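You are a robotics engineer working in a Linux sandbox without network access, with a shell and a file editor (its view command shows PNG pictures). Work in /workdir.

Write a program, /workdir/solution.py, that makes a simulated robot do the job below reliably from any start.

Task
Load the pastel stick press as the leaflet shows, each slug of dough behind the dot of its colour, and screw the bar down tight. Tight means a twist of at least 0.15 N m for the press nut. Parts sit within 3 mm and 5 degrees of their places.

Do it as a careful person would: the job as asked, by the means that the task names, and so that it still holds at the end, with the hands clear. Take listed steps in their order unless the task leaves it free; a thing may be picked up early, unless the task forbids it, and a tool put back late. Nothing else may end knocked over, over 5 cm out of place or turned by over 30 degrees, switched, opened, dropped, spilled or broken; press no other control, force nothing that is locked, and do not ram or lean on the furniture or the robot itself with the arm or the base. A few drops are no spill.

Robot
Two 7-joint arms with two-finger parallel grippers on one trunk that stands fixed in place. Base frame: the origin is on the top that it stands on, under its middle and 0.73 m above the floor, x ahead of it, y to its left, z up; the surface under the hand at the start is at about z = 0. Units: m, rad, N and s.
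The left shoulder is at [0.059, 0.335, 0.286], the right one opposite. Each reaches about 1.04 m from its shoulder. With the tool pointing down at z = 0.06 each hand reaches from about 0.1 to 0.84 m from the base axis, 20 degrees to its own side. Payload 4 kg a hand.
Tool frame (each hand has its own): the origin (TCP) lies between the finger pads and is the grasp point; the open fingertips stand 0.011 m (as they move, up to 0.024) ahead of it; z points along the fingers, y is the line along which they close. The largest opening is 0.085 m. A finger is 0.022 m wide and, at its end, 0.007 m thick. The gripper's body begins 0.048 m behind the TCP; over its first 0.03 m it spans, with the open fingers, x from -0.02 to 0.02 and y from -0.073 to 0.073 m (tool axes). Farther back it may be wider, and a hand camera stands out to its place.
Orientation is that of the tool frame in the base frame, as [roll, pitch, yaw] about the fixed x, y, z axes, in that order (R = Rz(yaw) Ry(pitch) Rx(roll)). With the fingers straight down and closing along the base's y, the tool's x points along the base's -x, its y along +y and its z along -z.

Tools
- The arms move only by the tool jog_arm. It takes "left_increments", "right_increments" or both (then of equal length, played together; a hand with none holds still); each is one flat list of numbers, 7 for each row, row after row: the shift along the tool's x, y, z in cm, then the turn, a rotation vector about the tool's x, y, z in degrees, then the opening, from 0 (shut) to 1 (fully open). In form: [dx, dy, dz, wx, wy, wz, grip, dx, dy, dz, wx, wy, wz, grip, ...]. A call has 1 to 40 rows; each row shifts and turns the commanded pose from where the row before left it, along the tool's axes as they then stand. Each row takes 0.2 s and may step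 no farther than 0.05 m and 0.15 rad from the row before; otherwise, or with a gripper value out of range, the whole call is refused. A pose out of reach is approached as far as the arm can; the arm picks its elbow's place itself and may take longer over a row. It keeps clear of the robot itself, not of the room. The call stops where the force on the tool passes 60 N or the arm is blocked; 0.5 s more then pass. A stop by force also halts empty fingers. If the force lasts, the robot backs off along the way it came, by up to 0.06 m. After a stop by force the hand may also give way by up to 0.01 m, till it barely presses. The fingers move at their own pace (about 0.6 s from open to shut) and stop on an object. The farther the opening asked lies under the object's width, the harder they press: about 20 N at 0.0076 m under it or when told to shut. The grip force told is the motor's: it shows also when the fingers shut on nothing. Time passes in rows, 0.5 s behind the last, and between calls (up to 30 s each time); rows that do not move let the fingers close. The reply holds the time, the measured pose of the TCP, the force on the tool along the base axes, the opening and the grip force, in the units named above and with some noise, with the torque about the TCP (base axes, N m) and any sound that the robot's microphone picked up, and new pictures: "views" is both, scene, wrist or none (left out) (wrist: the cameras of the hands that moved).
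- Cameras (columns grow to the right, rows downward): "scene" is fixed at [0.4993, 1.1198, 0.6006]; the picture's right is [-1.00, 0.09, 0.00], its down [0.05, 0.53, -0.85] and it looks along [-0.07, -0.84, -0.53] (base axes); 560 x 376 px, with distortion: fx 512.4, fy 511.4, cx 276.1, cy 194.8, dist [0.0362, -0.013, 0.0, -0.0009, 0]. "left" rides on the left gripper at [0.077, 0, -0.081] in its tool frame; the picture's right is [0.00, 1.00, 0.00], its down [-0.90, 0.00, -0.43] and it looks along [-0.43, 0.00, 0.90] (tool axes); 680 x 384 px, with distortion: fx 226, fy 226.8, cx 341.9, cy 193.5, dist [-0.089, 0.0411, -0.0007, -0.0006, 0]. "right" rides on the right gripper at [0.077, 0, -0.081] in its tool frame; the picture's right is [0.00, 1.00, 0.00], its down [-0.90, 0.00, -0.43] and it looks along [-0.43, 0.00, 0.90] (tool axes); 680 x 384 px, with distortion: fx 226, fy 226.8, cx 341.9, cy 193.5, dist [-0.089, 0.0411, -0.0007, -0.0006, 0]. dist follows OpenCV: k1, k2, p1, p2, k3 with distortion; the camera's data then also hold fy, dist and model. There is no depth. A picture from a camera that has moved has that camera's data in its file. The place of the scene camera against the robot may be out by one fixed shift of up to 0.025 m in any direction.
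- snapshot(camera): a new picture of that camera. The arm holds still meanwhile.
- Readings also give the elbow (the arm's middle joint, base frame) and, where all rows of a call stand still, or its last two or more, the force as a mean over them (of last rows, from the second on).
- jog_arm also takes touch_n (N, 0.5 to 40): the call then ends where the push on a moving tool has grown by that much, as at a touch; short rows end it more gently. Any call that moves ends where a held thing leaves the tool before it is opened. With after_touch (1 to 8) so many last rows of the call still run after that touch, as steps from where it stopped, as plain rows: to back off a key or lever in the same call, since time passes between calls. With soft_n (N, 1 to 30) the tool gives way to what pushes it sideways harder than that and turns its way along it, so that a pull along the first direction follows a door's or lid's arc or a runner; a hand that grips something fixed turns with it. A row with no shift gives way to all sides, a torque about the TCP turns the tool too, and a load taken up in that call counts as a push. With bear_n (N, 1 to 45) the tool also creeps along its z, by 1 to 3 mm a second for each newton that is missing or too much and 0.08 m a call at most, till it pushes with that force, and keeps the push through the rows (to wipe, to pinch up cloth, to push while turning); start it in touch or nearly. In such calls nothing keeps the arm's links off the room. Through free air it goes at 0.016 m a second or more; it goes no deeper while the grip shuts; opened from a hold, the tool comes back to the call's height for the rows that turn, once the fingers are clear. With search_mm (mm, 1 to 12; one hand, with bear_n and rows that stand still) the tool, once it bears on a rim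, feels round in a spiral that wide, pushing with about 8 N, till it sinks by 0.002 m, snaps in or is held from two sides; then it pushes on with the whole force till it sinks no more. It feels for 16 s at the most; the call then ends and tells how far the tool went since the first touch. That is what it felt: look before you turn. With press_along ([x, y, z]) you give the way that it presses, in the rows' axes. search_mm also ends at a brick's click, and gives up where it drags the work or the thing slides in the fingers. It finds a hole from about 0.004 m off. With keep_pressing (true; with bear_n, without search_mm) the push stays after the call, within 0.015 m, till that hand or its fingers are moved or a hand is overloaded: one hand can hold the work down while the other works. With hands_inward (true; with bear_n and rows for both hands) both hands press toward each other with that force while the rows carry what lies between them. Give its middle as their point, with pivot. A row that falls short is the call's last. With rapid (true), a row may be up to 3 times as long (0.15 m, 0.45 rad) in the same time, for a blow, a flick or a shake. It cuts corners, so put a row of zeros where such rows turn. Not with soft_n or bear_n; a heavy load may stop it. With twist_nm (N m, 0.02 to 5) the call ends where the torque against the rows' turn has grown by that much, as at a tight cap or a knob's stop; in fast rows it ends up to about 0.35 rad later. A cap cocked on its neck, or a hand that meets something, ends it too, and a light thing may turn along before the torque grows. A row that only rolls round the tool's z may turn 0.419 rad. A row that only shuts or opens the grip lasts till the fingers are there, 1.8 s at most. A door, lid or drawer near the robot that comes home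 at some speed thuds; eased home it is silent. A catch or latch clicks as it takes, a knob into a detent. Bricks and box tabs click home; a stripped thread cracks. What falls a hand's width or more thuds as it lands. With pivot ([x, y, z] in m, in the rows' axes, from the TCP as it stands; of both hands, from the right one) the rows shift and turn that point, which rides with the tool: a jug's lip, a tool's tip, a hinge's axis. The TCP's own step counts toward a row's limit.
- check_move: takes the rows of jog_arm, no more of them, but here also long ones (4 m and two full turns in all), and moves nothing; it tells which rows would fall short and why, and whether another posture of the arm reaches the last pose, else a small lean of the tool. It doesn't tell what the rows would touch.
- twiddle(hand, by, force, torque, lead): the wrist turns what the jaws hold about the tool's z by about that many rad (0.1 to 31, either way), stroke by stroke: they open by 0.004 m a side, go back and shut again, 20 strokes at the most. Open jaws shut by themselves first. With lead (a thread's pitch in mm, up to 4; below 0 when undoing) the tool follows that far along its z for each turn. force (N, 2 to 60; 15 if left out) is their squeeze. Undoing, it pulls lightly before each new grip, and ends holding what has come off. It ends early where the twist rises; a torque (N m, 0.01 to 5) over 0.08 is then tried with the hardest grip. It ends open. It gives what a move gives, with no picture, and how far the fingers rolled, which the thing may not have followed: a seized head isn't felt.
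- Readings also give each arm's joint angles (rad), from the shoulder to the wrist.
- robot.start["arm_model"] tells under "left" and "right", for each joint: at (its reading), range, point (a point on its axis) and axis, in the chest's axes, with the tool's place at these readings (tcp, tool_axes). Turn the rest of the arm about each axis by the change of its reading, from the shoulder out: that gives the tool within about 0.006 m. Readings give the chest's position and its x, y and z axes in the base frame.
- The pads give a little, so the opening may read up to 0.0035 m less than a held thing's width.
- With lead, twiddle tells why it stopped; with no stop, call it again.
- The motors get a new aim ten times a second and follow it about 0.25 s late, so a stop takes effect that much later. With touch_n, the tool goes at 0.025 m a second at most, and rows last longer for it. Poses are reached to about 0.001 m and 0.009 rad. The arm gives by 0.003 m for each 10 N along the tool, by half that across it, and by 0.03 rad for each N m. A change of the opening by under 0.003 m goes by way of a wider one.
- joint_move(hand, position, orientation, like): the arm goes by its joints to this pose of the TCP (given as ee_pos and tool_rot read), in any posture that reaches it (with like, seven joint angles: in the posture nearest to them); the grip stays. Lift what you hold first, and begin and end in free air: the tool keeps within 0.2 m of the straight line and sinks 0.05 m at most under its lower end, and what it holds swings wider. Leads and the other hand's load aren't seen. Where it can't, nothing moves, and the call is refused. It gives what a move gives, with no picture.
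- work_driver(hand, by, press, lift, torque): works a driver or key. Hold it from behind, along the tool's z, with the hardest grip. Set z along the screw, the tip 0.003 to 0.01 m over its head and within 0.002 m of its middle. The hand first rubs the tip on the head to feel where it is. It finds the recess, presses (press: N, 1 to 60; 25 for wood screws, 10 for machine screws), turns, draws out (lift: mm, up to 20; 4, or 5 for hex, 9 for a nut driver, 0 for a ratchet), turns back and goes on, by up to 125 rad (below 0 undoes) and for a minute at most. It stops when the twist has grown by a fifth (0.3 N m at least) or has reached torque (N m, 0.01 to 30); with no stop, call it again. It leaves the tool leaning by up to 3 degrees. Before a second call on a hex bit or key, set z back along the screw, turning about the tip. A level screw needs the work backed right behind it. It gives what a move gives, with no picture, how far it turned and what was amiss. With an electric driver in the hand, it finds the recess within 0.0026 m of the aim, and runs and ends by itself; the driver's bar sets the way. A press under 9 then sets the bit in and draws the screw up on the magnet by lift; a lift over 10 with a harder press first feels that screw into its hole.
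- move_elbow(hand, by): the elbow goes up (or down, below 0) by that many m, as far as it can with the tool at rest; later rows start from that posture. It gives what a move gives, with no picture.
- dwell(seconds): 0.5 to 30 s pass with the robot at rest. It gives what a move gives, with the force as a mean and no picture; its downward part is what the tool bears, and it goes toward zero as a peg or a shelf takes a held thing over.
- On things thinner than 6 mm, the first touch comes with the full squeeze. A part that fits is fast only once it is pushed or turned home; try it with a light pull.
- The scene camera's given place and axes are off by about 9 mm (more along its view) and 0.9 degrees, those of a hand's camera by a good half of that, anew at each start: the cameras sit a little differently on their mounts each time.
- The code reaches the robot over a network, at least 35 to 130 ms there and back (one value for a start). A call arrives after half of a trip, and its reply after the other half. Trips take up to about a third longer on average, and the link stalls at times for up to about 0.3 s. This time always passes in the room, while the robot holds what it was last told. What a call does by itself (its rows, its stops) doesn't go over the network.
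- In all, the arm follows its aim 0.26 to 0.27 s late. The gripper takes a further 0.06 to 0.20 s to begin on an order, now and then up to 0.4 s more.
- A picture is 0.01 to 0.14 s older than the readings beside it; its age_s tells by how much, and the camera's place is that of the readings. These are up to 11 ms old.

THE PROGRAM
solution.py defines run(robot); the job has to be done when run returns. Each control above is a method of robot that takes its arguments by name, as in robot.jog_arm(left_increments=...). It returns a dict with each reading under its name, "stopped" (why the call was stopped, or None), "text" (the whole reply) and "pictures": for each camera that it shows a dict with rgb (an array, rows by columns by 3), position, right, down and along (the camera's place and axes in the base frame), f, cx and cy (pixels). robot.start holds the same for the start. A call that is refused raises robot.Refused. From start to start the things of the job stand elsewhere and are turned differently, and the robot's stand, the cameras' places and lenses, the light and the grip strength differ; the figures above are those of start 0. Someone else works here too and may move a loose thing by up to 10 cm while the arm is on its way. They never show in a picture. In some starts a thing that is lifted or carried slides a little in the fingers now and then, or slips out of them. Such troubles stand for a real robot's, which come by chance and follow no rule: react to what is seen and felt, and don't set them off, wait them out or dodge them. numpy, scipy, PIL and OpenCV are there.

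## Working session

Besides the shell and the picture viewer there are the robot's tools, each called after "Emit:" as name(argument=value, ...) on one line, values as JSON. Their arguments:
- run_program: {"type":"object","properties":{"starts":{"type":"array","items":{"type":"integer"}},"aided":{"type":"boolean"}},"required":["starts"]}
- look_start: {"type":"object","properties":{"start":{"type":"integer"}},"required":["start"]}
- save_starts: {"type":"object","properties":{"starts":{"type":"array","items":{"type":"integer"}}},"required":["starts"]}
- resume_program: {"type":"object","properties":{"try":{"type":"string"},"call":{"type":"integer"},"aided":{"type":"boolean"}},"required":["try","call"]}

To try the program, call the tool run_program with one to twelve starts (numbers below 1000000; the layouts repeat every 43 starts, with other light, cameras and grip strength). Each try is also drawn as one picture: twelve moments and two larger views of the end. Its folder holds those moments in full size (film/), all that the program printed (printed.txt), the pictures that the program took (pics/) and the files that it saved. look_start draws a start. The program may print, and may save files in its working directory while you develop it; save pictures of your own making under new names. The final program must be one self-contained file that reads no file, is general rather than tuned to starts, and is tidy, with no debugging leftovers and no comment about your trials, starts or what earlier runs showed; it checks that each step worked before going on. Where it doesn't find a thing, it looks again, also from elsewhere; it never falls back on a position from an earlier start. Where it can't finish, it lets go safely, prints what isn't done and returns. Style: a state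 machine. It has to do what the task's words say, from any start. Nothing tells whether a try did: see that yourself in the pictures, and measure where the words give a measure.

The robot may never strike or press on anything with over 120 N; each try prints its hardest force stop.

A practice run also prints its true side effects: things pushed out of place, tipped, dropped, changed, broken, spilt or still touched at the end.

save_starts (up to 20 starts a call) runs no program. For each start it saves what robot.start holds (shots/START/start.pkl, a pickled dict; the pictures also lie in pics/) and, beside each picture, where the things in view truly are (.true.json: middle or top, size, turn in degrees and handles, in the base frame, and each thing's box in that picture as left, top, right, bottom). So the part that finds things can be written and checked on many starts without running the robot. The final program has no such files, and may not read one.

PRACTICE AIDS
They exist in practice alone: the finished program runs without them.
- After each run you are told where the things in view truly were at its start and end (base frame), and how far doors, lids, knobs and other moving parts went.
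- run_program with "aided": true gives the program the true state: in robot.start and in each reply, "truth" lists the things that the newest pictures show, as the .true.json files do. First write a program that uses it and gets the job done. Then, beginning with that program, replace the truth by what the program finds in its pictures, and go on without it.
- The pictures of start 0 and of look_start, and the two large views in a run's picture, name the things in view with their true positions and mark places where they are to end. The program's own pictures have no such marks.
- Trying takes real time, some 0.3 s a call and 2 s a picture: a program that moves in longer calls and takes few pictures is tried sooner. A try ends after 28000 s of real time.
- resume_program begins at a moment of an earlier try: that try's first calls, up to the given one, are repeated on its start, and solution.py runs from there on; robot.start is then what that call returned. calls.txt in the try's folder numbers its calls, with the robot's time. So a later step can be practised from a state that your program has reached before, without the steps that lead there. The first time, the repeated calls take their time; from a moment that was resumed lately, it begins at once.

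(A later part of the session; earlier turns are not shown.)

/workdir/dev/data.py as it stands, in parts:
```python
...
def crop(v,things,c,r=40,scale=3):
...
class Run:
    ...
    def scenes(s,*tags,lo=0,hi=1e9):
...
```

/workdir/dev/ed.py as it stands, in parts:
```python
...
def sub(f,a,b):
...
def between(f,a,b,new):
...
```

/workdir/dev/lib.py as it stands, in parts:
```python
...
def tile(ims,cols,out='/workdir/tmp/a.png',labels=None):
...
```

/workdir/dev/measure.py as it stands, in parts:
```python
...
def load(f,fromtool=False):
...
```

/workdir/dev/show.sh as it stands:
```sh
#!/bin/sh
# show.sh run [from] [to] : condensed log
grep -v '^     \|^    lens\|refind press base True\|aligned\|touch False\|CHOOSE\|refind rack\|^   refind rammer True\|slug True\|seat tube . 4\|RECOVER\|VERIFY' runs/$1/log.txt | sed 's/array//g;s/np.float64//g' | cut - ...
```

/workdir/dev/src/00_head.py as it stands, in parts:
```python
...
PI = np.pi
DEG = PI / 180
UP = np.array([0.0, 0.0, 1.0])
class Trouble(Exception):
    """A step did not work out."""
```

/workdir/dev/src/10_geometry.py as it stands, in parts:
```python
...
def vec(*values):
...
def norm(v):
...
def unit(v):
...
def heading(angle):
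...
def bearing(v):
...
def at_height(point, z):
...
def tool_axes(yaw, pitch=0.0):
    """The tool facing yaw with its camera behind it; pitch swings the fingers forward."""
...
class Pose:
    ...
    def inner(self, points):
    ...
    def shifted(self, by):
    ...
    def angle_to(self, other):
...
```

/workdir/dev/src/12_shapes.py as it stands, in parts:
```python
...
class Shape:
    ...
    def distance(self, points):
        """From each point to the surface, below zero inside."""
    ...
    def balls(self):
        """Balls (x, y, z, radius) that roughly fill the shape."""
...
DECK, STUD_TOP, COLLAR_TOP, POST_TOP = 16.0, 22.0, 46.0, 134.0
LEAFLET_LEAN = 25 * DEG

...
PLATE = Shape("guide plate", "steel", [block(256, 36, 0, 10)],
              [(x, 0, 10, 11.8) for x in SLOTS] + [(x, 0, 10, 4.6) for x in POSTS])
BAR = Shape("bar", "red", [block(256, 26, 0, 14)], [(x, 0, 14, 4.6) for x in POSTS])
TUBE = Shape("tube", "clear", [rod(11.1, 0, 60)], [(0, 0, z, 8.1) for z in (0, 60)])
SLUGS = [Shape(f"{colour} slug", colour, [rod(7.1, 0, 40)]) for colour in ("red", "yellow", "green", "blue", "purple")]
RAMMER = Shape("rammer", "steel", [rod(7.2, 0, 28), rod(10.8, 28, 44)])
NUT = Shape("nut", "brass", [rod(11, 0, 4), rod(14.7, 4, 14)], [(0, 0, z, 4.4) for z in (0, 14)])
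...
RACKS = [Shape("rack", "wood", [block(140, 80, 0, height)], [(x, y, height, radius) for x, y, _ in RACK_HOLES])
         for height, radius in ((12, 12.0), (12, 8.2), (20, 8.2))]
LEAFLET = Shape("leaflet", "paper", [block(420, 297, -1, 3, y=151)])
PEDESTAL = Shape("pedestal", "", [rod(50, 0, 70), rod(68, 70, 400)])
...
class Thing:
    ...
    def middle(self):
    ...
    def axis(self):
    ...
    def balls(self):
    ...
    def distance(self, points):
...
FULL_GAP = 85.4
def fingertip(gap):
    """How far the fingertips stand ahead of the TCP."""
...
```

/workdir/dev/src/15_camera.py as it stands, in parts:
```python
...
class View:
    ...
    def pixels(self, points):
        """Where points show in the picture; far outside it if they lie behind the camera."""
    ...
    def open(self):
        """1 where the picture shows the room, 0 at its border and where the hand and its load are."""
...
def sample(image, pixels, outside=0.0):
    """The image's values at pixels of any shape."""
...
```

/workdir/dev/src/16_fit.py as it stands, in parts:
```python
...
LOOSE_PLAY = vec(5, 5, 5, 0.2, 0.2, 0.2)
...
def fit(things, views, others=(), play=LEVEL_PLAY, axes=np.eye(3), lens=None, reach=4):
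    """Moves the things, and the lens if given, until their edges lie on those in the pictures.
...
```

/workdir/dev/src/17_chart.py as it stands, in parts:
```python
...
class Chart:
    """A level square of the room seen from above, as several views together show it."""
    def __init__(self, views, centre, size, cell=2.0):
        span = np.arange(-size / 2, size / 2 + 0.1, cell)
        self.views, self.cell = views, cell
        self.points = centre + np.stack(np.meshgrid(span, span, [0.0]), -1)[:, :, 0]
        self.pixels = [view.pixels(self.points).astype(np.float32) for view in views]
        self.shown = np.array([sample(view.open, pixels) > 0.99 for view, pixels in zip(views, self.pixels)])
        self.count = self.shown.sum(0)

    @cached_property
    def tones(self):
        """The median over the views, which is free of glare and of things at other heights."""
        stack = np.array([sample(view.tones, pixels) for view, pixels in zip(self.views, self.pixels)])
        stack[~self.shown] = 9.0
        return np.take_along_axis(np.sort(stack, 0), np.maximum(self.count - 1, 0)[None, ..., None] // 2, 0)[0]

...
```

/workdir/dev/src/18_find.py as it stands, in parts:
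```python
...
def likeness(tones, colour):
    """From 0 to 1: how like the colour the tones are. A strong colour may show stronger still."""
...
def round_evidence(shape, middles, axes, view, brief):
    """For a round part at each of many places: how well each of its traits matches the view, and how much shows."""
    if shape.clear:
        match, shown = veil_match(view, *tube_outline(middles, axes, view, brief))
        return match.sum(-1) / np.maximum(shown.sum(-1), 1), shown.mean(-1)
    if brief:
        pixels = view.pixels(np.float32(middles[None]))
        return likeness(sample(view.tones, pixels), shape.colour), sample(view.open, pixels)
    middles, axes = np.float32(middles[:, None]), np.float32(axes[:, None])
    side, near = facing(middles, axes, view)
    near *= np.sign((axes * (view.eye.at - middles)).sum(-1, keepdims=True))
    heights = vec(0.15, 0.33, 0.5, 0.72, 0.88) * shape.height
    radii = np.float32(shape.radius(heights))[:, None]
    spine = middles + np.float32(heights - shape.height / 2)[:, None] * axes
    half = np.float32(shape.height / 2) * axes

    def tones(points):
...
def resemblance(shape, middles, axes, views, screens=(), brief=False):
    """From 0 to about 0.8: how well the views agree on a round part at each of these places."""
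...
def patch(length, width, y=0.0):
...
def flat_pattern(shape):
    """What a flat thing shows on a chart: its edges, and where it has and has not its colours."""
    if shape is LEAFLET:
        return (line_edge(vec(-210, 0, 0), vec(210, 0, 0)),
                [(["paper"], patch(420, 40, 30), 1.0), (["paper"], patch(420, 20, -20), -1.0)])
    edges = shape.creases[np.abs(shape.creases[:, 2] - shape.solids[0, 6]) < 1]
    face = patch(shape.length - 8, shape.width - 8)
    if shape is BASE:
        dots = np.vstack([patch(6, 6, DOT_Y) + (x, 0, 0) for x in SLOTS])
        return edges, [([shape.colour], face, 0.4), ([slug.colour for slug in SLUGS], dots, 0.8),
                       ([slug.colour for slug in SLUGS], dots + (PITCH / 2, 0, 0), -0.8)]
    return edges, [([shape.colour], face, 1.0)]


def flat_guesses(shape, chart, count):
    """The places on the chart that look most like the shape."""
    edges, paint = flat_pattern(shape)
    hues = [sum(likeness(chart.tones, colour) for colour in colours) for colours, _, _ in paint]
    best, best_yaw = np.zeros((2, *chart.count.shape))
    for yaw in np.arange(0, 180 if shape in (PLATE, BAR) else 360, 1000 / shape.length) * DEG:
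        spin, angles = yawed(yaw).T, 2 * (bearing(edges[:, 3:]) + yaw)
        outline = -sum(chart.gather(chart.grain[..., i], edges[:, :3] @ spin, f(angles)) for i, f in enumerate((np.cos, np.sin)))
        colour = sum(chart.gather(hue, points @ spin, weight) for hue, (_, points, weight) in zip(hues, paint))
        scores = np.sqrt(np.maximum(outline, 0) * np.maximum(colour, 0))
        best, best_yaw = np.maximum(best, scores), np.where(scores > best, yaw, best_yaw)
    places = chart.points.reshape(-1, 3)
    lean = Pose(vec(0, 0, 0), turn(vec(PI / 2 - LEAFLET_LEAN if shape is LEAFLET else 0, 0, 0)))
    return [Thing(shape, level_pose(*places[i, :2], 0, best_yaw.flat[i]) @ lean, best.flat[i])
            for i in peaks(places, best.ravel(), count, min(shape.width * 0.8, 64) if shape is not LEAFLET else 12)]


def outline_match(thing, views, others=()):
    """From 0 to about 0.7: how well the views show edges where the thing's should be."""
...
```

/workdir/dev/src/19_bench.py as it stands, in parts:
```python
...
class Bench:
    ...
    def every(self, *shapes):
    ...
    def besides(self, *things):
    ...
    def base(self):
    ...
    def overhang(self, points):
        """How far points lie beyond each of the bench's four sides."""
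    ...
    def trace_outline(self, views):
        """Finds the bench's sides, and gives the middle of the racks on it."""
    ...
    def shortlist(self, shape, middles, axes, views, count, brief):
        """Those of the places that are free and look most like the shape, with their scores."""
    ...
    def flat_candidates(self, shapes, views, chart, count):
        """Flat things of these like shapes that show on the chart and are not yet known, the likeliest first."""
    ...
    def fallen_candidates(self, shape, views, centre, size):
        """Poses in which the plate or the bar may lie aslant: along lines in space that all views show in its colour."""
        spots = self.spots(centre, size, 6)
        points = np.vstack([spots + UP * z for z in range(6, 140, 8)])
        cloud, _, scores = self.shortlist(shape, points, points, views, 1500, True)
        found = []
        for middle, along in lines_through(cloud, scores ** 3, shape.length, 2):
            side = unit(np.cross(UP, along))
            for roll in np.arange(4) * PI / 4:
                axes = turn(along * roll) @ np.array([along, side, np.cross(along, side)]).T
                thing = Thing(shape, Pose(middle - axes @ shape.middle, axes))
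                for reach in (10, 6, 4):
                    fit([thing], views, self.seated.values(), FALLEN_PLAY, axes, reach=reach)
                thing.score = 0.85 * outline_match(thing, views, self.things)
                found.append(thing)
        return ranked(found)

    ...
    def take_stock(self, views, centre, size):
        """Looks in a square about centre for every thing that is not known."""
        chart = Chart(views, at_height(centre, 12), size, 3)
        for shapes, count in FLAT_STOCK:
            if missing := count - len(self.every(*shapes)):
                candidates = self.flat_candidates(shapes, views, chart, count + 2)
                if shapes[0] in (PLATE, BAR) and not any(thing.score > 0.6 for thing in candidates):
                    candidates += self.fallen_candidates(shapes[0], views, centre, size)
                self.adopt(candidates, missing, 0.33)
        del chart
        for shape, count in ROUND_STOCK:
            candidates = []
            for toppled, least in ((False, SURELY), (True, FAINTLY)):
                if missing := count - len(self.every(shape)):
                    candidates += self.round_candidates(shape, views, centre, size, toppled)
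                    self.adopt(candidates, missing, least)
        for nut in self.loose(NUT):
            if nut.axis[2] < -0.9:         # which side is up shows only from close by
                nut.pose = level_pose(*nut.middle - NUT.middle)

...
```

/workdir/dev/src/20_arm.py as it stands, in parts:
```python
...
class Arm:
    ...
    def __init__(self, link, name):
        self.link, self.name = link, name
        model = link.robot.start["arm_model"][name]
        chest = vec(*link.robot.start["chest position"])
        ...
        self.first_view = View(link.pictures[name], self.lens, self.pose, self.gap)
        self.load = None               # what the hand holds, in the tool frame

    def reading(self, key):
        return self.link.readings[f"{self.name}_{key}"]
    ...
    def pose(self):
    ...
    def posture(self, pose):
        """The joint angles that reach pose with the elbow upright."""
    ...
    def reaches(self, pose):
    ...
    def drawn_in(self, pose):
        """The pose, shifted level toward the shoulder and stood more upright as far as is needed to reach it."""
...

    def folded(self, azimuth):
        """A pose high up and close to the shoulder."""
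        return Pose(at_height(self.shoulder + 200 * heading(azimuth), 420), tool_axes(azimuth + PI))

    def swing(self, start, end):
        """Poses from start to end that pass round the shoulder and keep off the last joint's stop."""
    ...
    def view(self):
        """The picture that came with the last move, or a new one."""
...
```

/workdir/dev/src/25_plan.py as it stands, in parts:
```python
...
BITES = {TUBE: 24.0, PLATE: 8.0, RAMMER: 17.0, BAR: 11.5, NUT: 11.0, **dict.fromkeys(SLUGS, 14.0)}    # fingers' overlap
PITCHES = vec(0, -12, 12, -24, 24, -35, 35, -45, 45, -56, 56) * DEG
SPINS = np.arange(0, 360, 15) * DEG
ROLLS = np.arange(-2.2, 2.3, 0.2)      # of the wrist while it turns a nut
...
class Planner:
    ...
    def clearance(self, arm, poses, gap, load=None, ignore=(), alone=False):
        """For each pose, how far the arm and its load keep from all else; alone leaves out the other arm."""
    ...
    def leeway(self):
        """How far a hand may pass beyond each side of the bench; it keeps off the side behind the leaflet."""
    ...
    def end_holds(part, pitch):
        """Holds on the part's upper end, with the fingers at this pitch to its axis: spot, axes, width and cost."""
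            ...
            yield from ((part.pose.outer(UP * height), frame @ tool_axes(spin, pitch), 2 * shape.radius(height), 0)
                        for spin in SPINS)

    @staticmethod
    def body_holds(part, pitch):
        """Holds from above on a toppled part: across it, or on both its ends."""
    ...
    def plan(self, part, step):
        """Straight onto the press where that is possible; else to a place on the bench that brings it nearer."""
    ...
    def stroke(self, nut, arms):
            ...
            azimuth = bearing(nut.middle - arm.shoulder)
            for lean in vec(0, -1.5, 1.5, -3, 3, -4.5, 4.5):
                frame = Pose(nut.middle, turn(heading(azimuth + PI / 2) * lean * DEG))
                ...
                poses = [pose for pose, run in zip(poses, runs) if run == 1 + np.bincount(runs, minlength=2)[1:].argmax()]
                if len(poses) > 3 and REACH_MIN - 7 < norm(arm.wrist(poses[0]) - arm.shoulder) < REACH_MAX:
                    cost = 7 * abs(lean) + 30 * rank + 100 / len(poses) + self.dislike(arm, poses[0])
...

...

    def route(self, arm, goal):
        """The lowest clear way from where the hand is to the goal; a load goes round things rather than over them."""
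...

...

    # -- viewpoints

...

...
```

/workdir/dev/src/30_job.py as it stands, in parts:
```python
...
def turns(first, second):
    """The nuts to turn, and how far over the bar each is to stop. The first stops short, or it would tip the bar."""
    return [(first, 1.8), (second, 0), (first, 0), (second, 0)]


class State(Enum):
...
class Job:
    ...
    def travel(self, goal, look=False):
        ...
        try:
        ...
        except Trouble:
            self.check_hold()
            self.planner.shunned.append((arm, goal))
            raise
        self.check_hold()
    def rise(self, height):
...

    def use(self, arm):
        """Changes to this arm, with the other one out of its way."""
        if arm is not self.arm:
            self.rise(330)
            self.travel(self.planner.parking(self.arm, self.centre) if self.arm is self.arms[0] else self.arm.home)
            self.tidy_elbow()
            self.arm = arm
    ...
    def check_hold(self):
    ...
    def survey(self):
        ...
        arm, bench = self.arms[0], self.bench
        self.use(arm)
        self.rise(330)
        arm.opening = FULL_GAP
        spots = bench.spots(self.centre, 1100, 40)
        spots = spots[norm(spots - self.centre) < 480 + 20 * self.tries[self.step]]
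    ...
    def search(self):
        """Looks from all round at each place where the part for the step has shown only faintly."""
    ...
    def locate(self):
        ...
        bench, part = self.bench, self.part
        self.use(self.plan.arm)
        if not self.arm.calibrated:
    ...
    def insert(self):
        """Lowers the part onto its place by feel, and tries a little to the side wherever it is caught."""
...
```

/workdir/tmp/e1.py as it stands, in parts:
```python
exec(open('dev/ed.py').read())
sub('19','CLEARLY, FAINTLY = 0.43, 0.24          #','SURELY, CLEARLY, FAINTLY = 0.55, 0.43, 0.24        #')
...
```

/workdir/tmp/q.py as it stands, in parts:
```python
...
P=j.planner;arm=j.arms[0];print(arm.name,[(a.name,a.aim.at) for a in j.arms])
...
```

```bash
cd /workdir
cat >> tmp/q.py <<'E'
def why(arm,pose,gap,ignore):
    c,r=arm.balls([pose],gap);c=c[0];out=[]
    for t in b.besides(*ignore)+b.fixtures:
        d=t.distance(c)-r
        if t.shape is PEDESTAL: d[-12:]=99
        if d.min()<3: out.append((t.shape.name,round(d.min()),pose.inner(c[d.argmin()]).round().tolist()))
    d=(P.leeway()-b.overhang(c)).min(-1)[:-12]-r[:-12]
    if d.min()<3: out.append(('wall',round(d.min())))
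    if (c[:,2]<r+.5).any(): out.append('floor')
    return out
for pitch in vec(35,40,45,50)*DEG:
    for s,a,w,c in P.end_holds(part,pitch):
        g=Pose(s-(fingertip(w)-8)*a[:,2],a)
        if arm.reaches(g): print(round(pitch/DEG),round(bearing(-a[:,2])/DEG),arm.posture(g),why(arm,g,28,[part]))
E
python3 tmp/q.py | tail -42; grep -n "nut\b\|!!!" runs/024_start30/log.txt | grep "seat\|!!!"; grep twiddle runs/024_start30/log.txt | grep -v fingers | cut -c1-90
```

```text
35 -75 [-1.1   0.67  0.    2.46  0.2   0.62 -0.  ] [('leaflet', -53, [0.0, 0.0, -170.0])]
35 -60 [-0.92  0.67  0.    2.44  0.12  0.64 -0.01] [('leaflet', -38, [-0.0, 0.0, -135.0])]
35 -45 [-0.75  0.67  0.    2.43  0.04  0.66 -0.  ] [('leaflet', -25, [-0.0, 22.0, -86.0])]
35 -30 [-0.57  0.67  0.    2.43 -0.04  0.66  0.  ] [('leaflet', -16, [-0.0, 22.0, -86.0])]
35 -15 [-0.39  0.67  0.    2.44 -0.12  0.64  0.01] [('leaflet', -7, [7.0, 63.0, -75.0])]
35 0 [-0.21  0.67  0.    2.47 -0.21  0.62  0.  ] [('leaflet', -14, [-7.0, 56.0, -63.0])]
40 -105 [-1.51  0.74  0.    2.48  0.36  0.62  0.04] [('leaflet', -14, [-7.0, -56.0, -63.0]), ('pedestal', -9, [-7.0, 36.0, -26.0])]
40 -90 [-1.31  0.73  0.    2.43  0.27  0.67  0.01] [('leaflet', -25, [0.0, 0.0, -135.0]), ('pedestal', 2, [-7.0, 36.0, -26.0])]
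40 -75 [-1.12  0.73  0.    2.39  0.19  0.71 -0.  ] [('leaflet', -54, [-0.0, 0.0, -240.0])]
40 -60 [-0.93  0.73  0.    2.37  0.11  0.74 -0.01] [('leaflet', -43, [-0.0, 0.0, -135.0])]
40 -45 [-0.75  0.73  0.    2.35  0.03  0.75 -0.  ] [('leaflet', -26, [60.0, 25.0, -158.0])]
40 -30 [-0.57  0.73  0.    2.36 -0.04  0.75  0.  ] [('leaflet', -16, [0.0, 22.0, -86.0])]
40 -15 [-0.38  0.73  0.    2.37 -0.11  0.74  0.01] [('leaflet', -8, [7.0, 63.0, -75.0])]
40 0 [-0.2   0.73  0.    2.4  -0.19  0.71  0.  ] [('leaflet', -12, [7.0, 50.0, -50.0])]
40 15 [-0.    0.73  0.    2.44 -0.27  0.67 -0.01] [('leaflet', -3, [7.0, 43.0, -38.0])]
40 30 [ 0.19  0.74  0.    2.49 -0.37  0.62 -0.05] [('pedestal', -6, [-7.0, -36.0, -26.0])]
45 45 [ 0.43  0.81  0.    2.48 -0.42  0.64 -0.09] [('pedestal', -14, [-7.0, -43.0, -38.0])]
45 -120 [-1.74  0.81  0.    2.48  0.41  0.65  0.08] [('pedestal', -19, [-7.0, 43.0, -38.0]), ('wall', -36)]
45 -105 [-1.53  0.8   0.    2.42  0.33  0.71  0.04] [('leaflet', -11, [-7.0, -63.0, -75.0]), ('pedestal', -7, [-7.0, 36.0, -26.0]), ('wall', -12)]
45 -90 [-1.33  0.8   0.    2.37  0.25  0.76  0.01] [('leaflet', -16, [-0.0, 0.0, -135.0])]
45 -75 [-1.13  0.8   0.    2.33  0.17  0.8  -0.  ] [('leaflet', -47, [0.0, 0.0, -310.0])]
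45 -60 [-0.94  0.8   0.    2.3   0.1   0.83 -0.01] [('leaflet', -48, [0.0, 0.0, -135.0])]
45 -45 [-0.75  0.8   0.    2.29  0.03  0.84 -0.  ] [('leaflet', -31, [60.0, 25.0, -158.0])]
45 -30 [-0.56  0.8   0.    2.29 -0.04  0.84  0.  ] [('leaflet', -16, [0.0, 22.0, -86.0])]
45 -15 [-0.37  0.8   0.    2.3  -0.11  0.83  0.01] [('leaflet', -8, [7.0, 63.0, -75.0])]
45 0 [-0.18  0.8   0.    2.33 -0.18  0.8   0.  ] [('leaflet', -14, [-7.0, 50.0, -50.0])]
45 15 [ 0.01  0.8   0.    2.37 -0.25  0.76 -0.01] [('leaflet', -3, [-7.0, 43.0, -38.0])]
45 30 [ 0.22  0.8   0.    2.42 -0.33  0.71 -0.04] [('pedestal', -3, [-7.0, -36.0, -26.0])]
50 45 [ 0.46  0.88  0.    2.42 -0.38  0.73 -0.08] [('rack', 2, [80.0, 0.0, -101.0]), ('pedestal', -11, [-7.0, -43.0, -38.0])]
50 60 [ 0.69  0.89  0.    2.49 -0.46  0.65 -0.14] [('rack', 2, [80.0, 0.0, -101.0]), ('pedestal', -25, [-7.0, -50.0, -50.0])]
50 -135 [-2.    0.89  0.    2.48  0.45  0.66  0.13] [('pedestal', -30, [-7.0, 56.0, -63.0]), ('wall', -64)]
50 -120 [-1.77  0.88  0.    2.41  0.38  0.73  0.07] [('pedestal', -16, [-7.0, 43.0, -38.0]), ('wall', -54)]
50 -105 [-1.55  0.87  0.    2.35  0.3   0.8   0.03] [('leaflet', -5, [-7.0, -63.0, -75.0]), ('pedestal', -4, [-7.0, 36.0, -26.0]), ('wall', -28)]
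50 -90 [-1.34  0.87  0.    2.3   0.23  0.85  0.01] [('leaflet', -15, [-40.0, 0.0, -102.0])]
50 -75 [-1.14  0.87  0.    2.26  0.16  0.89 -0.  ] [('leaflet', -32, [-0.0, 0.0, -310.0])]
50 -60 [-0.95  0.87  0.    2.23  0.1   0.92 -0.01] [('leaflet', -53, [-0.0, -0.0, -135.0])]
50 -45 [-0.75  0.87  0.    2.22  0.03  0.93 -0.  ] [('leaflet', -37, [60.0, 25.0, -158.0])]
50 -30 [-0.56  0.87  0.    2.22 -0.04  0.93  0.  ] [('leaflet', -17, [0.0, 22.0, -86.0])]
50 -15 [-0.37  0.87  0.    2.23 -0.1   0.91  0.01] [('leaflet', -8, [7.0, 63.0, -75.0])]
50 0 [-0.17  0.87  0.    2.26 -0.17  0.89  0.  ] [('leaflet', -13, [-7.0, 50.0, -50.0])]
50 15 [ 0.03  0.87  0.    2.3  -0.24  0.85 -0.01] [('leaflet', -3, [-7.0, 43.0, -38.0]), ('rack', 2, [80.0, -0.0, -101.0])]
50 30 [ 0.24  0.87  0.    2.36 -0.31  0.79 -0.03] [('rack', 2, [80.0, 0.0, -101.0]), ('pedestal', 0, [-7.0, -36.0, -26.0])]
346:   seat nut 1 2 0.66 [-112.5    1.2  127.8]
361:   seat nut 2 2 0.69 [112.3  -0.3 127.6]
365:   seat nut 2 2 0.69 [112.7  -0.4 127.5]
388:   seat nut 2 2 0.61 [112.4  -0.6 122.9]
392:   seat nut 1 2 0.65 [-111.8   -0.5  128.5]
424:   seat nut 1 2 0.61 [-111.9   -0.3  120.1]
428:   seat nut 2 2 0.65 [112.6  -0.8 121.9]
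433:   seat nut 2 2 0.63 [112.6   0.1 122.3]
434:!!! [464] screw None: nut 2 has not come down
439:   seat nut 1 2 0.62 [-111.9   -0.2  120.1]
447:   seat nut 1 2 0.62 [-111.7   -0.5  122.3]
451:   seat nut 2 2 0.61 [112.7   0.1 121.6]
459:   seat nut 2 2 0.63 [112.6  -0.3 119.8]
463:   seat nut 1 2 0.63 [-111.6   -0.7  121. ]
468:   seat nut 1 2 0.64 [-112.    -0.9  120.1]
472:   seat nut 2 2 0.63 [112.2  -0.5 120. ]
477:   seat nut 2 2 0.64 [112.3   0.  120.1]
   twiddle (np.float64(4.400000000000004), 0.27, 1.25) (4.398, False) [ 397.7 -313.7  154.
   twiddle (np.float64(4.400000000000004), 0.27, 1.25) (4.398, False) [ 397.9 -313.9  154.
   twiddle (np.float64(4.400000000000004), 0.27, 1.25) (4.398, False) [ 398.2 -313.2  153.
   twiddle (np.float64(4.400000000000004), 0.27, 1.25) (4.398, False) [ 398.2 -313.   152.
   twiddle (np.float64(4.400000000000004), 0.27, 1.25) (4.398, False) [ 398.1 -313.6  151.
   twiddle (np.float64(4.400000000000004), 0.27, 1.25) (4.398, False) [ 398.3 -313.   151.
   twiddle (np.float64(2.0542279896063875), 0.27, 1.25) (2.059, False) [ 398.1 -313.1  149
   twiddle (np.float64(4.400000000000004), 0.27, 1.25) (4.398, False) [ 556.7 -471.4  155.
   twiddle (np.float64(4.400000000000004), 0.27, 1.25) (4.398, False) [ 556.1 -472.   155.
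   twiddle (np.float64(4.400000000000004), 0.27, 1.25) (4.398, False) [ 556.9 -471.2  154.
   twiddle (np.float64(4.400000000000004), 0.27, 1.25) (4.398, False) [ 556.3 -471.9  153.
   twiddle (np.float64(4.400000000000004), 0.27, 1.25) (4.398, False) [ 556.7 -471.4  152.
   twiddle (np.float64(4.400000000000004), 0.27, 1.25) (4.398, False) [ 556.8 -471.4  150.
   twiddle (np.float64(4.400000000000004), 0.27, 1.25) (4.398, False) [ 556.3 -471.9  149.
   twiddle (np.float64(4.400000000000004), 0.27, 1.25) (4.398, False) [ 556.8 -471.3  149.
   twiddle (np.float64(4.400000000000004), 0.27, 1.25) (4.398, False) [ 556.8 -471.3  147.
   twiddle (np.float64(4.400000000000004), 0.27, 1.25) (1.745, True) [ 556.7 -471.8  147.5
   twiddle (np.float64(4.400000000000004), 0.27, 1.25) (0.82, True) [ 398.3 -313.5  149.2]
   twiddle (np.float64(-4.400000000000004), 0.81, -1.25) (4.398, False) [ 556.6 -471.1  14
   twiddle (np.float64(-4.335722814391617), 0.81, -1.25) (4.328, False) [ 556.3 -470.5  14
   twiddle (np.float64(4.400000000000004), 0.27, 1.25) (4.398, False) [ 398.2 -313.4  148.
   twiddle (np.float64(4.400000000000004), 0.27, 1.25) (2.077, True) [ 398.4 -313.2  149.1
   twiddle (np.float64(4.400000000000004), 0.27, 1.25) (2.653, True) [ 556.4 -471.5  148.7
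   twiddle (np.float64(4.400000000000004), 0.27, 1.25) (0.611, True) [ 398.3 -311.9  146.9
```

```bash
cd /workdir; cat dev/ed.py dev/par.sh; cat > tmp/e.py <<'E'
exec(open('dev/ed.py').read())
sub('17','''        self.count = self.shown.sum(0)
''','')
sub('17','np.maximum(self.count - 1, 0)','np.maximum(self.shown.sum(0) - 1, 0)')
sub('18','np.zeros((2, *chart.count.shape))','np.zeros((2, *chart.points.shape[:2]))')
sub('18','''                [(["paper"], patch(420, 40, 30), 1.0), (["paper"], patch(420, 20, -20), -1.0)])''',
'''                [(["paper"], patch(420, 40, 30), 1.0), (["paper"], patch(420, 20, -20), -1.0),
                 (["paper"], np.vstack([patch(30, 20, 10) + (x, 0, 0) for x in (-240, 240)]), -0.4)])''')
sub('19','''        chart = Chart(views, at_height(centre, 12), size, 3)
''','''        chart = Chart(views, at_height(centre, 12), size, 3)
        chart.shown &= self.overhang(chart.points).max(-1) < -15
''')
E
python3 tmp/e.py; grep -n "\.count" dev/src/*.py; cat > tmp/l.py <<'E'
import sys;sys.path.insert(0,'dev')
from data import *
cv2.setNumThreads(1)
names=sorted(os.path.basename(d) for d in glob.glob('runs/02[1-9]*'))
for n in names[int(sys.argv[1])::2]:
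    try: R=Run(n);o=next(R.scenes('stock'))
    except Exception as e: continue
    b=o.bench;c=b.base.middle;ch=Chart(o.views,at_height(c,12),1200,3);ch.shown&=b.overhang(ch.points).max(-1)<-15
    G=flat_guesses(LEAFLET,ch,40);C=b.flat_candidates([LEAFLET],o.views,ch,3);t=C[0]
    far=[g.score for g in G if g.pose.angle_to(t.pose)>.3 or abs(t.pose.inner(g.pose.at)[2])>30]
    t2=copy(t);fit([t2],o.views,play=LOOSE_PLAY,reach=6)
    print(n,t.pose.at.round(),'guess',round(G[0].score,2),round(norm(G[0].pose.at-t.pose.at)),'false',np.round(far[:1],2),'scores',np.round([x.score for x in C],2),'free',round(outline_match(t2,o.views),2),t.pose.inner(t2.pose.at).round(),round(np.arcsin(t2.axis[2])/DEG,1),'over',round(b.overhang(t.pose.at).max()),flush=True)
E
sh dev/par.sh tmp/l.py
```

```text
import glob
def _p(f): return glob.glob('/workdir/dev/src/'+f+'*')[0] if f[0].isdigit() else f
def sub(f,a,b):
    p=_p(f);s=open(p).read();assert s.count(a)==1,(f,s.count(a),a);open(p,'w').write(s.replace(a,b))
def between(f,a,b,new):
    p=_p(f);s=open(p).read();assert s.count(a)==1,(f,s.count(a),a);i=s.index(a);j=s.index(b,i+1) if b else len(s);open(p,'w').write(s[:i]+new+s[j:])
export OMP_NUM_THREADS=1 OPENBLAS_NUM_THREADS=1; python3 $1 0 > /tmp/0 2>&1 & python3 $1 1 >/tmp/1 2>&1; wait; cat /tmp/0 /tmp/1
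021_start0 [536. 178.   0.] guess 0.53 5 false [0.38] scores [0.44 0.34 0.31] free 0.51 [ 1. -0. -1.] 25.2 over -291
021_start18 [664. 359.   0.] guess 0.51 6 false [0.4] scores [0.4  0.4  0.33] free 0.53 [-0. -0.  1.] 26.1 over -283
021_start25 [630. 240.   0.] guess 0.52 6 false [0.32] scores [0.46 0.35 0.32] free 0.61 [0. 1. 1.] 26.4 over -233
021_start5 [ 421. -698.    0.] guess 0.57 13 false [] scores [0.43 0.35 0.33] free 0.54 [-0.  1.  1.] 25.5 over -247
022_start1 [568. 130.   0.] guess 0.52 8 false [0.35] scores [0.48 0.46 0.36] free 0.6 [0. 1. 1.] 25.5 over -236
022_start36 [ 329. -573.    0.] guess 0.55 5 false [] scores [0.43 0.32 0.32] free 0.53 [0. 0. 0.] 25.3 over -269
022_start5 [ 421. -698.    0.] guess 0.56 13 false [] scores [0.43 0.35 0.32] free 0.52 [-0.  1.  1.] 25.3 over -244
022_start7 [693. 321.   0.] guess 0.53 5 false [0.31] scores [0.52 0.52 0.51] free 0.84 [-0.  2.  3.] 30.2 over -209
023_start12 [559. 155.   0.] guess 0.5 5 false [0.37] scores [0.45 0.45 0.34] free 0.59 [ 0. -1. -1.] 26.6 over -250
023_start17 [ 311. -577.    0.] guess 0.54 5 false [] scores [0.39 0.38 0.28] free 0.5 [ 1. -1. -1.] 25.6 over -249
023_start21 [529. 219.   0.] guess 0.49 7 false [0.35] scores [0.42 0.39 0.28] free 0.54 [ 1. -1. -0.] 25.5 over -276
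023_start23 [579. 262.   0.] guess 0.49 5 false [0.38] scores [0.47 0.36 0.35] free 0.64 [0. 1. 1.] 26.6 over -274
023_start27 [638. 238.   0.] guess 0.46 7 false [0.34] scores [0.45 0.34 0.33] free 0.81 [-0.  2.  3.] 29.9 over -257
023_start9 [623. 190.   0.] guess 0.52 5 false [0.33] scores [0.45 0.45 0.36] free 0.79 [0. 2. 3.] 30.1 over -225
024_start24 [701. 289.   0.] guess 0.48 13 false [0.33] scores [0.45 0.42 0.37] free 0.75 [-0.  2.  3.] 30.0 over -248
024_start29 [629. 280.   0.] guess 0.47 7 false [0.38] scores [0.41 0.41 0.32] free 0.55 [ 0. -0.  1.] 25.8 over -241
024_start31 [532. 235.   0.] guess 0.52 7 false [] scores [0.5  0.49 0.38] free 0.63 [-0.  1.  2.] 26.0 over -224
024_start5 [ 421. -698.    0.] guess 0.56 13 false [] scores [0.43 0.35 0.33] free 0.53 [-0.  1.  1.] 25.5 over -249
021_start10 [ 338. -617.    0.] guess 0.57 6 false [] scores [0.48 0.37 0.34] free 0.59 [ 0. -0.  0.] 25.5 over -230
021_start24 [701. 289.   0.] guess 0.49 9 false [0.34] scores [0.45 0.44 0.36] free 0.76 [0. 2. 3.] 30.1 over -248
021_start3 [ 320. -589.    0.] guess 0.5 5 false [0.37] scores [0.47 0.46 0.41] free 0.78 [1. 3. 2.] 30.1 over -253
021_start7 [693. 321.   0.] guess 0.51 6 false [0.31] scores [0.52 0.52 0.51] free 0.84 [0. 2. 3.] 30.0 over -209
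022_start24 [701. 288.   0.] guess 0.49 7 false [0.32] scores [0.45 0.45 0.37] free 0.74 [0. 2. 3.] 29.9 over -249
022_start4 [623. 365.   0.] guess 0.54 5 false [0.38] scores [0.46 0.36 0.36] free 0.56 [-0.  0.  0.] 25.2 over -249
022_start6 [ 338. -570.    0.] guess 0.51 5 false [0.37] scores [0.43 0.43 0.35] free 0.52 [ 0. -0. -0.] 25.0 over -276
022_start8 [534. 253.   0.] guess 0.44 6 false [0.35] scores [0.4  0.32 0.29] free 0.53 [ 1. -1. -1.] 25.9 over -309
023_start14 [713. 377.   0.] guess 0.5 7 false [0.36] scores [0.51 0.43 0.37] free 0.85 [0. 2. 4.] 30.1 over -243
023_start19 [582. 237.   0.] guess 0.5 6 false [0.38] scores [0.42 0.33 0.3 ] free 0.52 [-0. -1. -1.] 25.6 over -249
023_start22 [726. 296.   0.] guess 0.48 7 false [] scores [0.43 0.3  0.29] free 0.55 [ 0.  0. -0.] 25.6 over -226
023_start26 [ 307. -597.    0.] guess 0.52 8 false [] scores [0.48 0.43 0.33] free 0.78 [0. 1. 2.] 29.6 over -234
023_start28 [547. 264.   0.] guess 0.5 6 false [0.41] scores [0.46 0.46 0.36] free 0.64 [1. 0. 1.] 26.9 over -238
024_start1 [568. 130.   0.] guess 0.53 8 false [0.34] scores [0.49 0.38 0.37] free 0.6 [0. 1. 2.] 25.5 over -238
024_start25 [630. 240.   0.] guess 0.53 6 false [0.32] scores [0.47 0.36 0.33] free 0.6 [0. 1. 1.] 26.1 over -233
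024_start30 [ 268. -555.    0.] guess 0.5 7 false [0.33] scores [0.51 0.39 0.38] free 0.65 [-0.  2.  2.] 25.6 over -229
024_start36 [ 328. -573.    0.] guess 0.55 5 false [] scores [0.44 0.33 0.31] free 0.55 [0. 0. 0.] 25.6 over -266
```

```bash
cd /workdir; cat > tmp/e.py <<'E'
exec(open('dev/ed.py').read())
sub('12','LEAFLET_LEAN = 25 * DEG','LEAFLET_LEAN = 30 * DEG')
sub('12','y=151)','y=154.5)')
E
python3 tmp/e.py; cat > tmp/l.py <<'E'
import sys;sys.path.insert(0,'dev')
from data import *
cv2.setNumThreads(1)
names=sorted(os.path.basename(d) for d in glob.glob('runs/'+os.environ.get('G','02[1-9]*')))
seen=set();names=[n for n in names[::-1] if not (n[4:] in seen or seen.add(n[4:]))]
for n in names[int(sys.argv[1])::2]:
    try: R=Run(n);o=next(R.scenes('stock'))
    except Exception as e: continue
    b=o.bench;c=b.trace_outline(o.views);t0=time.time();b.take_stock(o.views,c,1200)
    T=[(t['name'].split()[-1],1000*vec(*t['centre'])) for t in R.R[0][2]['truth'] if t['name'].split()[-1] in('tube','slug','rammer')]
    P=b.every(TUBE,RAMMER,*SLUGS)
    miss=[(k,c.round().tolist()) for k,c in T if all(norm(p.middle-c)>6 for p in P)]
    false=[(p.shape.name,p.middle.round().tolist(),round(float(p.score),2)) for p in P if all(norm(p.middle-c)>6 for k,c in T)]
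    sc=lambda *s:(len(b.every(*s)),int(100*min([t.score for t in b.every(*s)],default=0)))
    print(n,*[f'{k}{sc(*s)[0]}:{sc(*s)[1]}' for k,s in dict(L=[LEAFLET],K=RACKS,B=[BAR],P=[PLATE],N=[NUT],R=[RAMMER],T=[TUBE],S=SLUGS).items()],'miss',miss or '','false',false or '',[(p.shape.name,p.axis.round(1)) for p in P if not p.upright] or '',round(time.time()-t0),flush=True)
E
sh dev/par.sh tmp/l.py
```

```text
024_start5 L1:61 K3:46 B1:68 P1:64 N2:64 R5:60 T5:59 S5:60 miss  false   24
024_start31 L1:64 K3:50 B1:68 P1:66 N2:73 R5:53 T5:72 S5:62 miss  false   28
024_start29 L1:58 K3:48 B1:68 P1:67 N2:63 R5:60 T5:71 S5:60 miss  false   34
024_start24 L1:60 K3:49 B1:69 P1:67 N2:60 R5:59 T5:44 S5:60 miss  false   50
023_start9 L1:65 K3:46 B1:70 P1:66 N2:63 R5:61 T5:40 S5:58 miss  false   44
023_start27 L1:64 K3:49 B1:67 P1:66 N2:61 R5:56 T5:69 S5:63 miss  false   32
023_start23 L1:62 K3:50 B1:68 P1:68 N2:58 R5:61 T5:53 S5:58 miss  false   45
023_start21 L1:59 K3:46 B1:68 P1:68 N2:67 R5:61 T5:43 S5:57 miss  false   48
023_start17 L1:59 K3:50 B1:65 P1:66 N2:67 R5:53 T5:61 S5:67 miss  false   31
023_start12 L1:66 K3:49 B1:69 P1:65 N2:57 R5:60 T5:45 S5:62 miss  false   38
022_start7 L1:69 K3:48 B1:70 P1:68 N2:67 R5:57 T5:71 S5:62 miss  false   24
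022_start4 L1:58 K3:49 B1:68 P1:68 N2:68 R5:54 T5:58 S5:60 miss  false   29
021_start18 L1:60 K3:50 B1:65 P1:68 N2:69 R5:58 T5:53 S5:59 miss  false   35
021_start0 L1:60 K3:49 B1:70 P1:66 N2:70 R5:55 T5:56 S5:62 miss  false   28
024_start36 L1:59 K3:49 B1:68 P1:65 N2:60 R5:57 T5:69 S5:61 miss  false   22
024_start30 L1:65 K3:46 B1:68 P1:66 N2:57 R5:51 T5:55 S5:60 miss  false   54
024_start25 L1:66 K3:48 B1:69 P1:66 N2:59 R5:55 T5:52 S5:61 miss  false  [('rammer', array([-0.7, -0.7, -0.1]))] 57
024_start1 L1:63 K3:49 B1:65 P1:62 N2:59 R5:49 T5:70 S5:57 miss  false   36
023_start28 L1:63 K3:48 B1:67 P1:69 N2:70 R5:63 T5:67 S5:61 miss  false   30
023_start26 L1:64 K3:47 B1:68 P1:68 N2:64 R5:55 T5:73 S5:57 miss  false   31
023_start22 L1:62 K3:51 B1:68 P1:61 N2:51 R5:55 T5:61 S5:59 miss  false   39
023_start19 L1:58 K3:47 B1:70 P1:67 N2:59 R5:60 T5:72 S5:60 miss  false   30
023_start14 L1:68 K3:49 B1:69 P1:65 N2:57 R5:55 T5:66 S5:65 miss  false   31
022_start8 L1:55 K3:50 B1:65 P1:63 N2:59 R5:44 T5:42 S5:65 miss [('rammer', [342.0, 155.0, 22.0])] false [('rammer', [988.0, 278.0, 11.0], 0.45)] [('rammer', array([-0.8, -0.4,  0.4]))] 46
022_start6 L1:57 K3:47 B1:65 P1:63 N2:47 R5:48 T5:61 S5:57 miss  false   38
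021_start3 L1:63 K3:48 B1:66 P1:67 N2:59 R5:59 T5:67 S5:65 miss  false   23
021_start10 L1:63 K3:47 B1:68 P1:67 N2:52 R5:55 T5:62 S5:59 miss  false   26
```

```bash
cd /workdir; cat > tmp/q.py <<'E'
import sys;sys.path.insert(0,'dev')
from data import *
R=Run('022_start8');o=next(R.scenes('stock'));b=o.bench
T=np.array([[342,155,22.],[988,278,11]]);ax=np.array([UP,unit(vec(-.8,-.4,.4))])
print(resemblance(RAMMER,T,ax,o.views),resemblance(RAMMER,T,ax,o.views,brief=True),b.overhang(T),b.low,b.high)
tile([crop(v,[],t,25,2) for t in T for v in o.views],12,labels=[np.round(round_evidence(RAMMER,T[i:i+1],ax[i:i+1],v,False)[0][:,0],1) for i in(0,1) for v in o.views])
E
python3 tmp/q.py
```

```text
[0.46 0.39] [0.26 0.81] [[ -605.53  -459.52  -727.13  -369.88]
 [  -51.72  -814.11 -1280.94   -15.28]] [-372.17 -492.32] [960.49 337.08]
```

View /workdir/tmp/a.png

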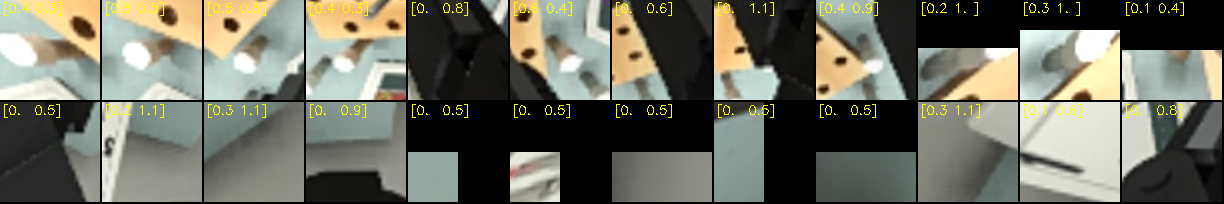

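```bash
cd /workdir; cat > tmp/e.py <<'E'
exec(open('dev/ed.py').read())
sub('18','''        pixels = view.pixels(np.float32(middles[None]))
        return likeness(sample(view.tones, pixels), shape.colour), sample(view.open, pixels)
''','''        pixels = view.pixels(np.float32([middles, middles + np.abs(axes[:, 2:]) * UP * shape.height / 2]))
        return likeness(sample(view.tones, pixels), shape.colour).max(0)[None], sample(view.open, pixels[:1])
''')
sub('19','self.shortlist(shape, points, points, views, 1500, True)','self.shortlist(shape, points, 0 * points, views, 1500, True)')
# finer spins when steep
sub('25','''                        for spin in SPINS)

    @staticmethod
    def body_holds''','''                        for spin in (SPINS if abs(pitch) < 30 * DEG else FINE_SPINS))

    @staticmethod
    def body_holds''')
sub('25','SPINS = np.arange(0, 360, 15) * DEG','SPINS, FINE_SPINS = np.arange(0, 360, 15) * DEG, np.arange(0, 360, 6) * DEG')
sub('25','vec(0, -1.5, 1.5, -3, 3, -4.5, 4.5)','vec(0, -1.5, 1.5, -3, 3, -4, 4, -5, 5, -6, 6)')
sub('25','REACH_MIN - 7 <','REACH_MIN - 8 <')
between('25','    def route(self','    # -- viewpoints','''    def leg(self, arm, start, goal):
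        """The lowest clear way from start to goal, or None; a load goes round things rather than over them."""
        gap, ways = max(arm.gap, arm.opening), []
        end_rooms = self.clearance(arm, [start, goal], gap, arm.load) - 1
        hanging = 25 if not arm.load else 25 + arm.load.shape.height - BITES[arm.load.shape]
        side = unit(np.cross(UP, goal.at - start.at))
        for height in hanging + vec(80, 100, 125, 152, 190, 240, 300, 360):
            ends = [Pose(at_height(pose.at, max(height, pose.at[2])), pose.axes) for pose in (start, goal)]
            direct = [ends[0], *arm.swing(*ends)]
            for bow in (0, 40, -40, 90, -90) if arm.load else (0,):
                bends = bow * np.sin(np.linspace(0, PI, len(direct)))
                way = [arm.drawn_in(pose.shifted(bend * side)) for pose, bend in zip(direct, bends)]
                if bow and not all(arm.reaches(pose) for pose in way[1:-1]):
                    continue
                gone = norm((np.array([pose.at for pose in way])[:, None] - [start.at, goal.at])[..., :2])
                rooms = self.clearance(arm, way, gap, arm.load)
                if np.all(rooms >= np.minimum(14, (np.maximum(end_rooms, 2) + gone / 6).min(1))):
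                    return way + [goal]
                ways.append((rooms.min(), way))
        room, way = max(ways, key=lambda option: option[0])
        return way + [goal] if room >= min(0, end_rooms[0]) else None

    def route(self, arm, goal):
        """A clear way from where the hand is to the goal; where it is hemmed in, back by its last stops."""
        way, start = [], arm.aim
        for stop in [*arm.stops[:-8:-1], goal]:
            if leg := self.leg(arm, start, goal):
                return way + leg
            if leg := self.leg(arm, start, stop):
                way, start = way + leg, stop
        raise Trouble(f"the {arm.name} hand has no clear way")

    def parking(self, arm, other, target):
        """A pose high over the bench, out of the other arm's way to the target."""
        poses = [arm.folded(azimuth, radius) for azimuth in np.arange(-100, 101, 10) * DEG for radius in (200, 300, 400)]
        rooms = self.clearance(arm, poses, FULL_GAP, alone=True)
        lane = np.linspace(other.shoulder, target, 8)[:, :2]
        return max(zip(poses, rooms), key=lambda option: norm(option[0].at[:2] - lane).min() + 30 * option[1])[0]

''')
sub('20','''    def folded(self, azimuth):
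        """A pose high up and close to the shoulder."""
        return Pose(at_height(self.shoulder + 200 * heading(azimuth), 420), tool_axes(azimuth + PI))''','''    def folded(self, azimuth, radius=200):
        """A pose high up and close to the shoulder."""
        return Pose(at_height(self.shoulder + radius * heading(azimuth), 420), tool_axes(azimuth + PI))''')
sub('20','''        self.load = None               # what the hand holds, in the tool frame
''','''        self.load = None               # what the hand holds, in the tool frame
        self.stops = []                # the poses that it has travelled to
''')
sub('30','''            raise
        self.check_hold()
''','''            raise
        arm.stops.append(goal)
        self.check_hold()
''')
sub('30','''    def use(self, arm):
        """Changes to this arm, with the other one out of its way."""
        if arm is not self.arm:
            self.rise(330)
            self.travel(self.planner.parking(self.arm, self.centre) if self.arm is self.arms[0] else self.arm.home)
''','''    def use(self, arm, target=None):
        """Changes to this arm, with the other one out of its way to the target."""
        if arm is not self.arm:
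            self.travel(self.arm.home if arm is self.arms[0] else self.planner.parking(self.arm, arm, target))
''')
sub('30','self.use(self.plan.arm)','self.use(self.plan.arm, part.middle)')
sub('30','''        self.use(arm)
        if not arm.calibrated:
            return State.CALIBRATE
        axes''','''        self.use(arm, self.bench.seated[step].middle)
        if not arm.calibrated:
            return State.CALIBRATE
        axes''')
sub('30','(first, 1.8)','(first, 1.5)')
E
python3 tmp/e.py; for r in 1 5 25 31; do grep "seat nut\|   twiddle" runs/024_start$r/log.txt | python3 -c "
import sys,re
o='';t=0
for l in sys.stdin:
    if 'seat' in l:
        o+=(f' r{t:.1f}{k}' if t else '')+' n%s:%s'%(l.split()[2],l.replace(']','').split()[-1]);t=0
    else: m=re.search(r'\((\S+), (True|False)\)',l);t+=float(m[1]);k='T'*(m[2]=='True')
print(o)"; done; sh dev/show.sh 024_start25 | grep -A32 "rammer has left" | cut -c1-150
```

```text
 n1:127.7 n2:127. n2:127.3 r27.6 n2:122. n1:128.9 r42.0T n1:119.4 n2:121.9 r2.5T n2:121.3 n1:119.8 r0.0T n1:120.
 n1:False n2:False n1:127.9 n2:127.6 n2:127.1 r26.4 n2:122.3 n1:127.9 r41.8T n1:119.3 n2:122.5 r2.9T n2:122.2 n1:119.6 r0.4T n1:119.3
 n1:128.6 n2:126.9 n2:127. r26.3 n2:122.4 n1:128.2 r39.0T n1:119.5 n2:121.9 r8.8T n2:120.1 n1:120.3 r0.2T n1:119.9
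 n1:128. n2:127. n2:127.1 r26.4 n2:123.1 n1:128.1 r40.2T n1:120.1 n2:122.7 r8.8T n2:120.1 n1:120.1 r0.0T n1:119.8
!!! [236] insert rammer 2: the rammer has left the fingers
[238 614s r897] INSPECT rammer 2
   seat rammer 1 4 0.51 False
   seat rammer 2 4 False False
   seat rammer 3 4 False False
   seat rammer 4 4 False False
   seat rammer 5 4 False False
[243 636s r919] SURVEY rammer 2
[257 682s r990] LOCATE rammer 2
   refind nut True [184.3 288.9   7. ] 0.73 
   plan left [224.7 214.2  50.8] pitch -12 open 45.6 cost 11 
[260 712s r1017] PICK rammer 2
   held gap 21.6 [ 6.6  0.  50.5] err[ 0.3  0.3 -0.4]
[265 721s r1027] INSERT rammer 2
   touch True [0.4 0.2 3. ] foot 62.1 F [-0.4, -0.7, 0.6]
   seat rammer 2 2 0.51 False
[275 741s r1053] LOCATE rammer 3
   plan left [106.8 194.8  49.8] pitch -24 open 45.6 cost 13 
[280 760s r1071] PICK rammer 3
   held gap 21.2 [15.   0.  48.6] err[ 0.6 -1.3  0.1]
[285 770s r1081] INSERT rammer 3
   touch True [0.3 0.3 2.3] foot 61.9 F [-0.8, 1.1, 0.6]
   seat rammer 3 2 0.54 False
[295 792s r1113] LOCATE rammer 4
   plan left [342.1 486.4  26.6] pitch -47 open 45.6 cost 45 STAGED
[298 802s r1124] PICK rammer 4
   DOUBT 0.34 err[0.8 0.9 0.7] tilt83
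[299 805s r1128] LOCATE rammer 4
   plan left [342.7 487.   26.5] pitch -47 open 45.6 cost 45 STAGED
[302 814s r1138] PICK rammer 4
   held gap 22.1 [-18.1   0.   45.9] err[1.9 1.8 1. ] tilt83
[307 824s r1148] SET_DOWN rammer 4
   touch True [-0.1  1.   9.4] foot 2.4 F [-0.9, 0.5, 0.0]
```

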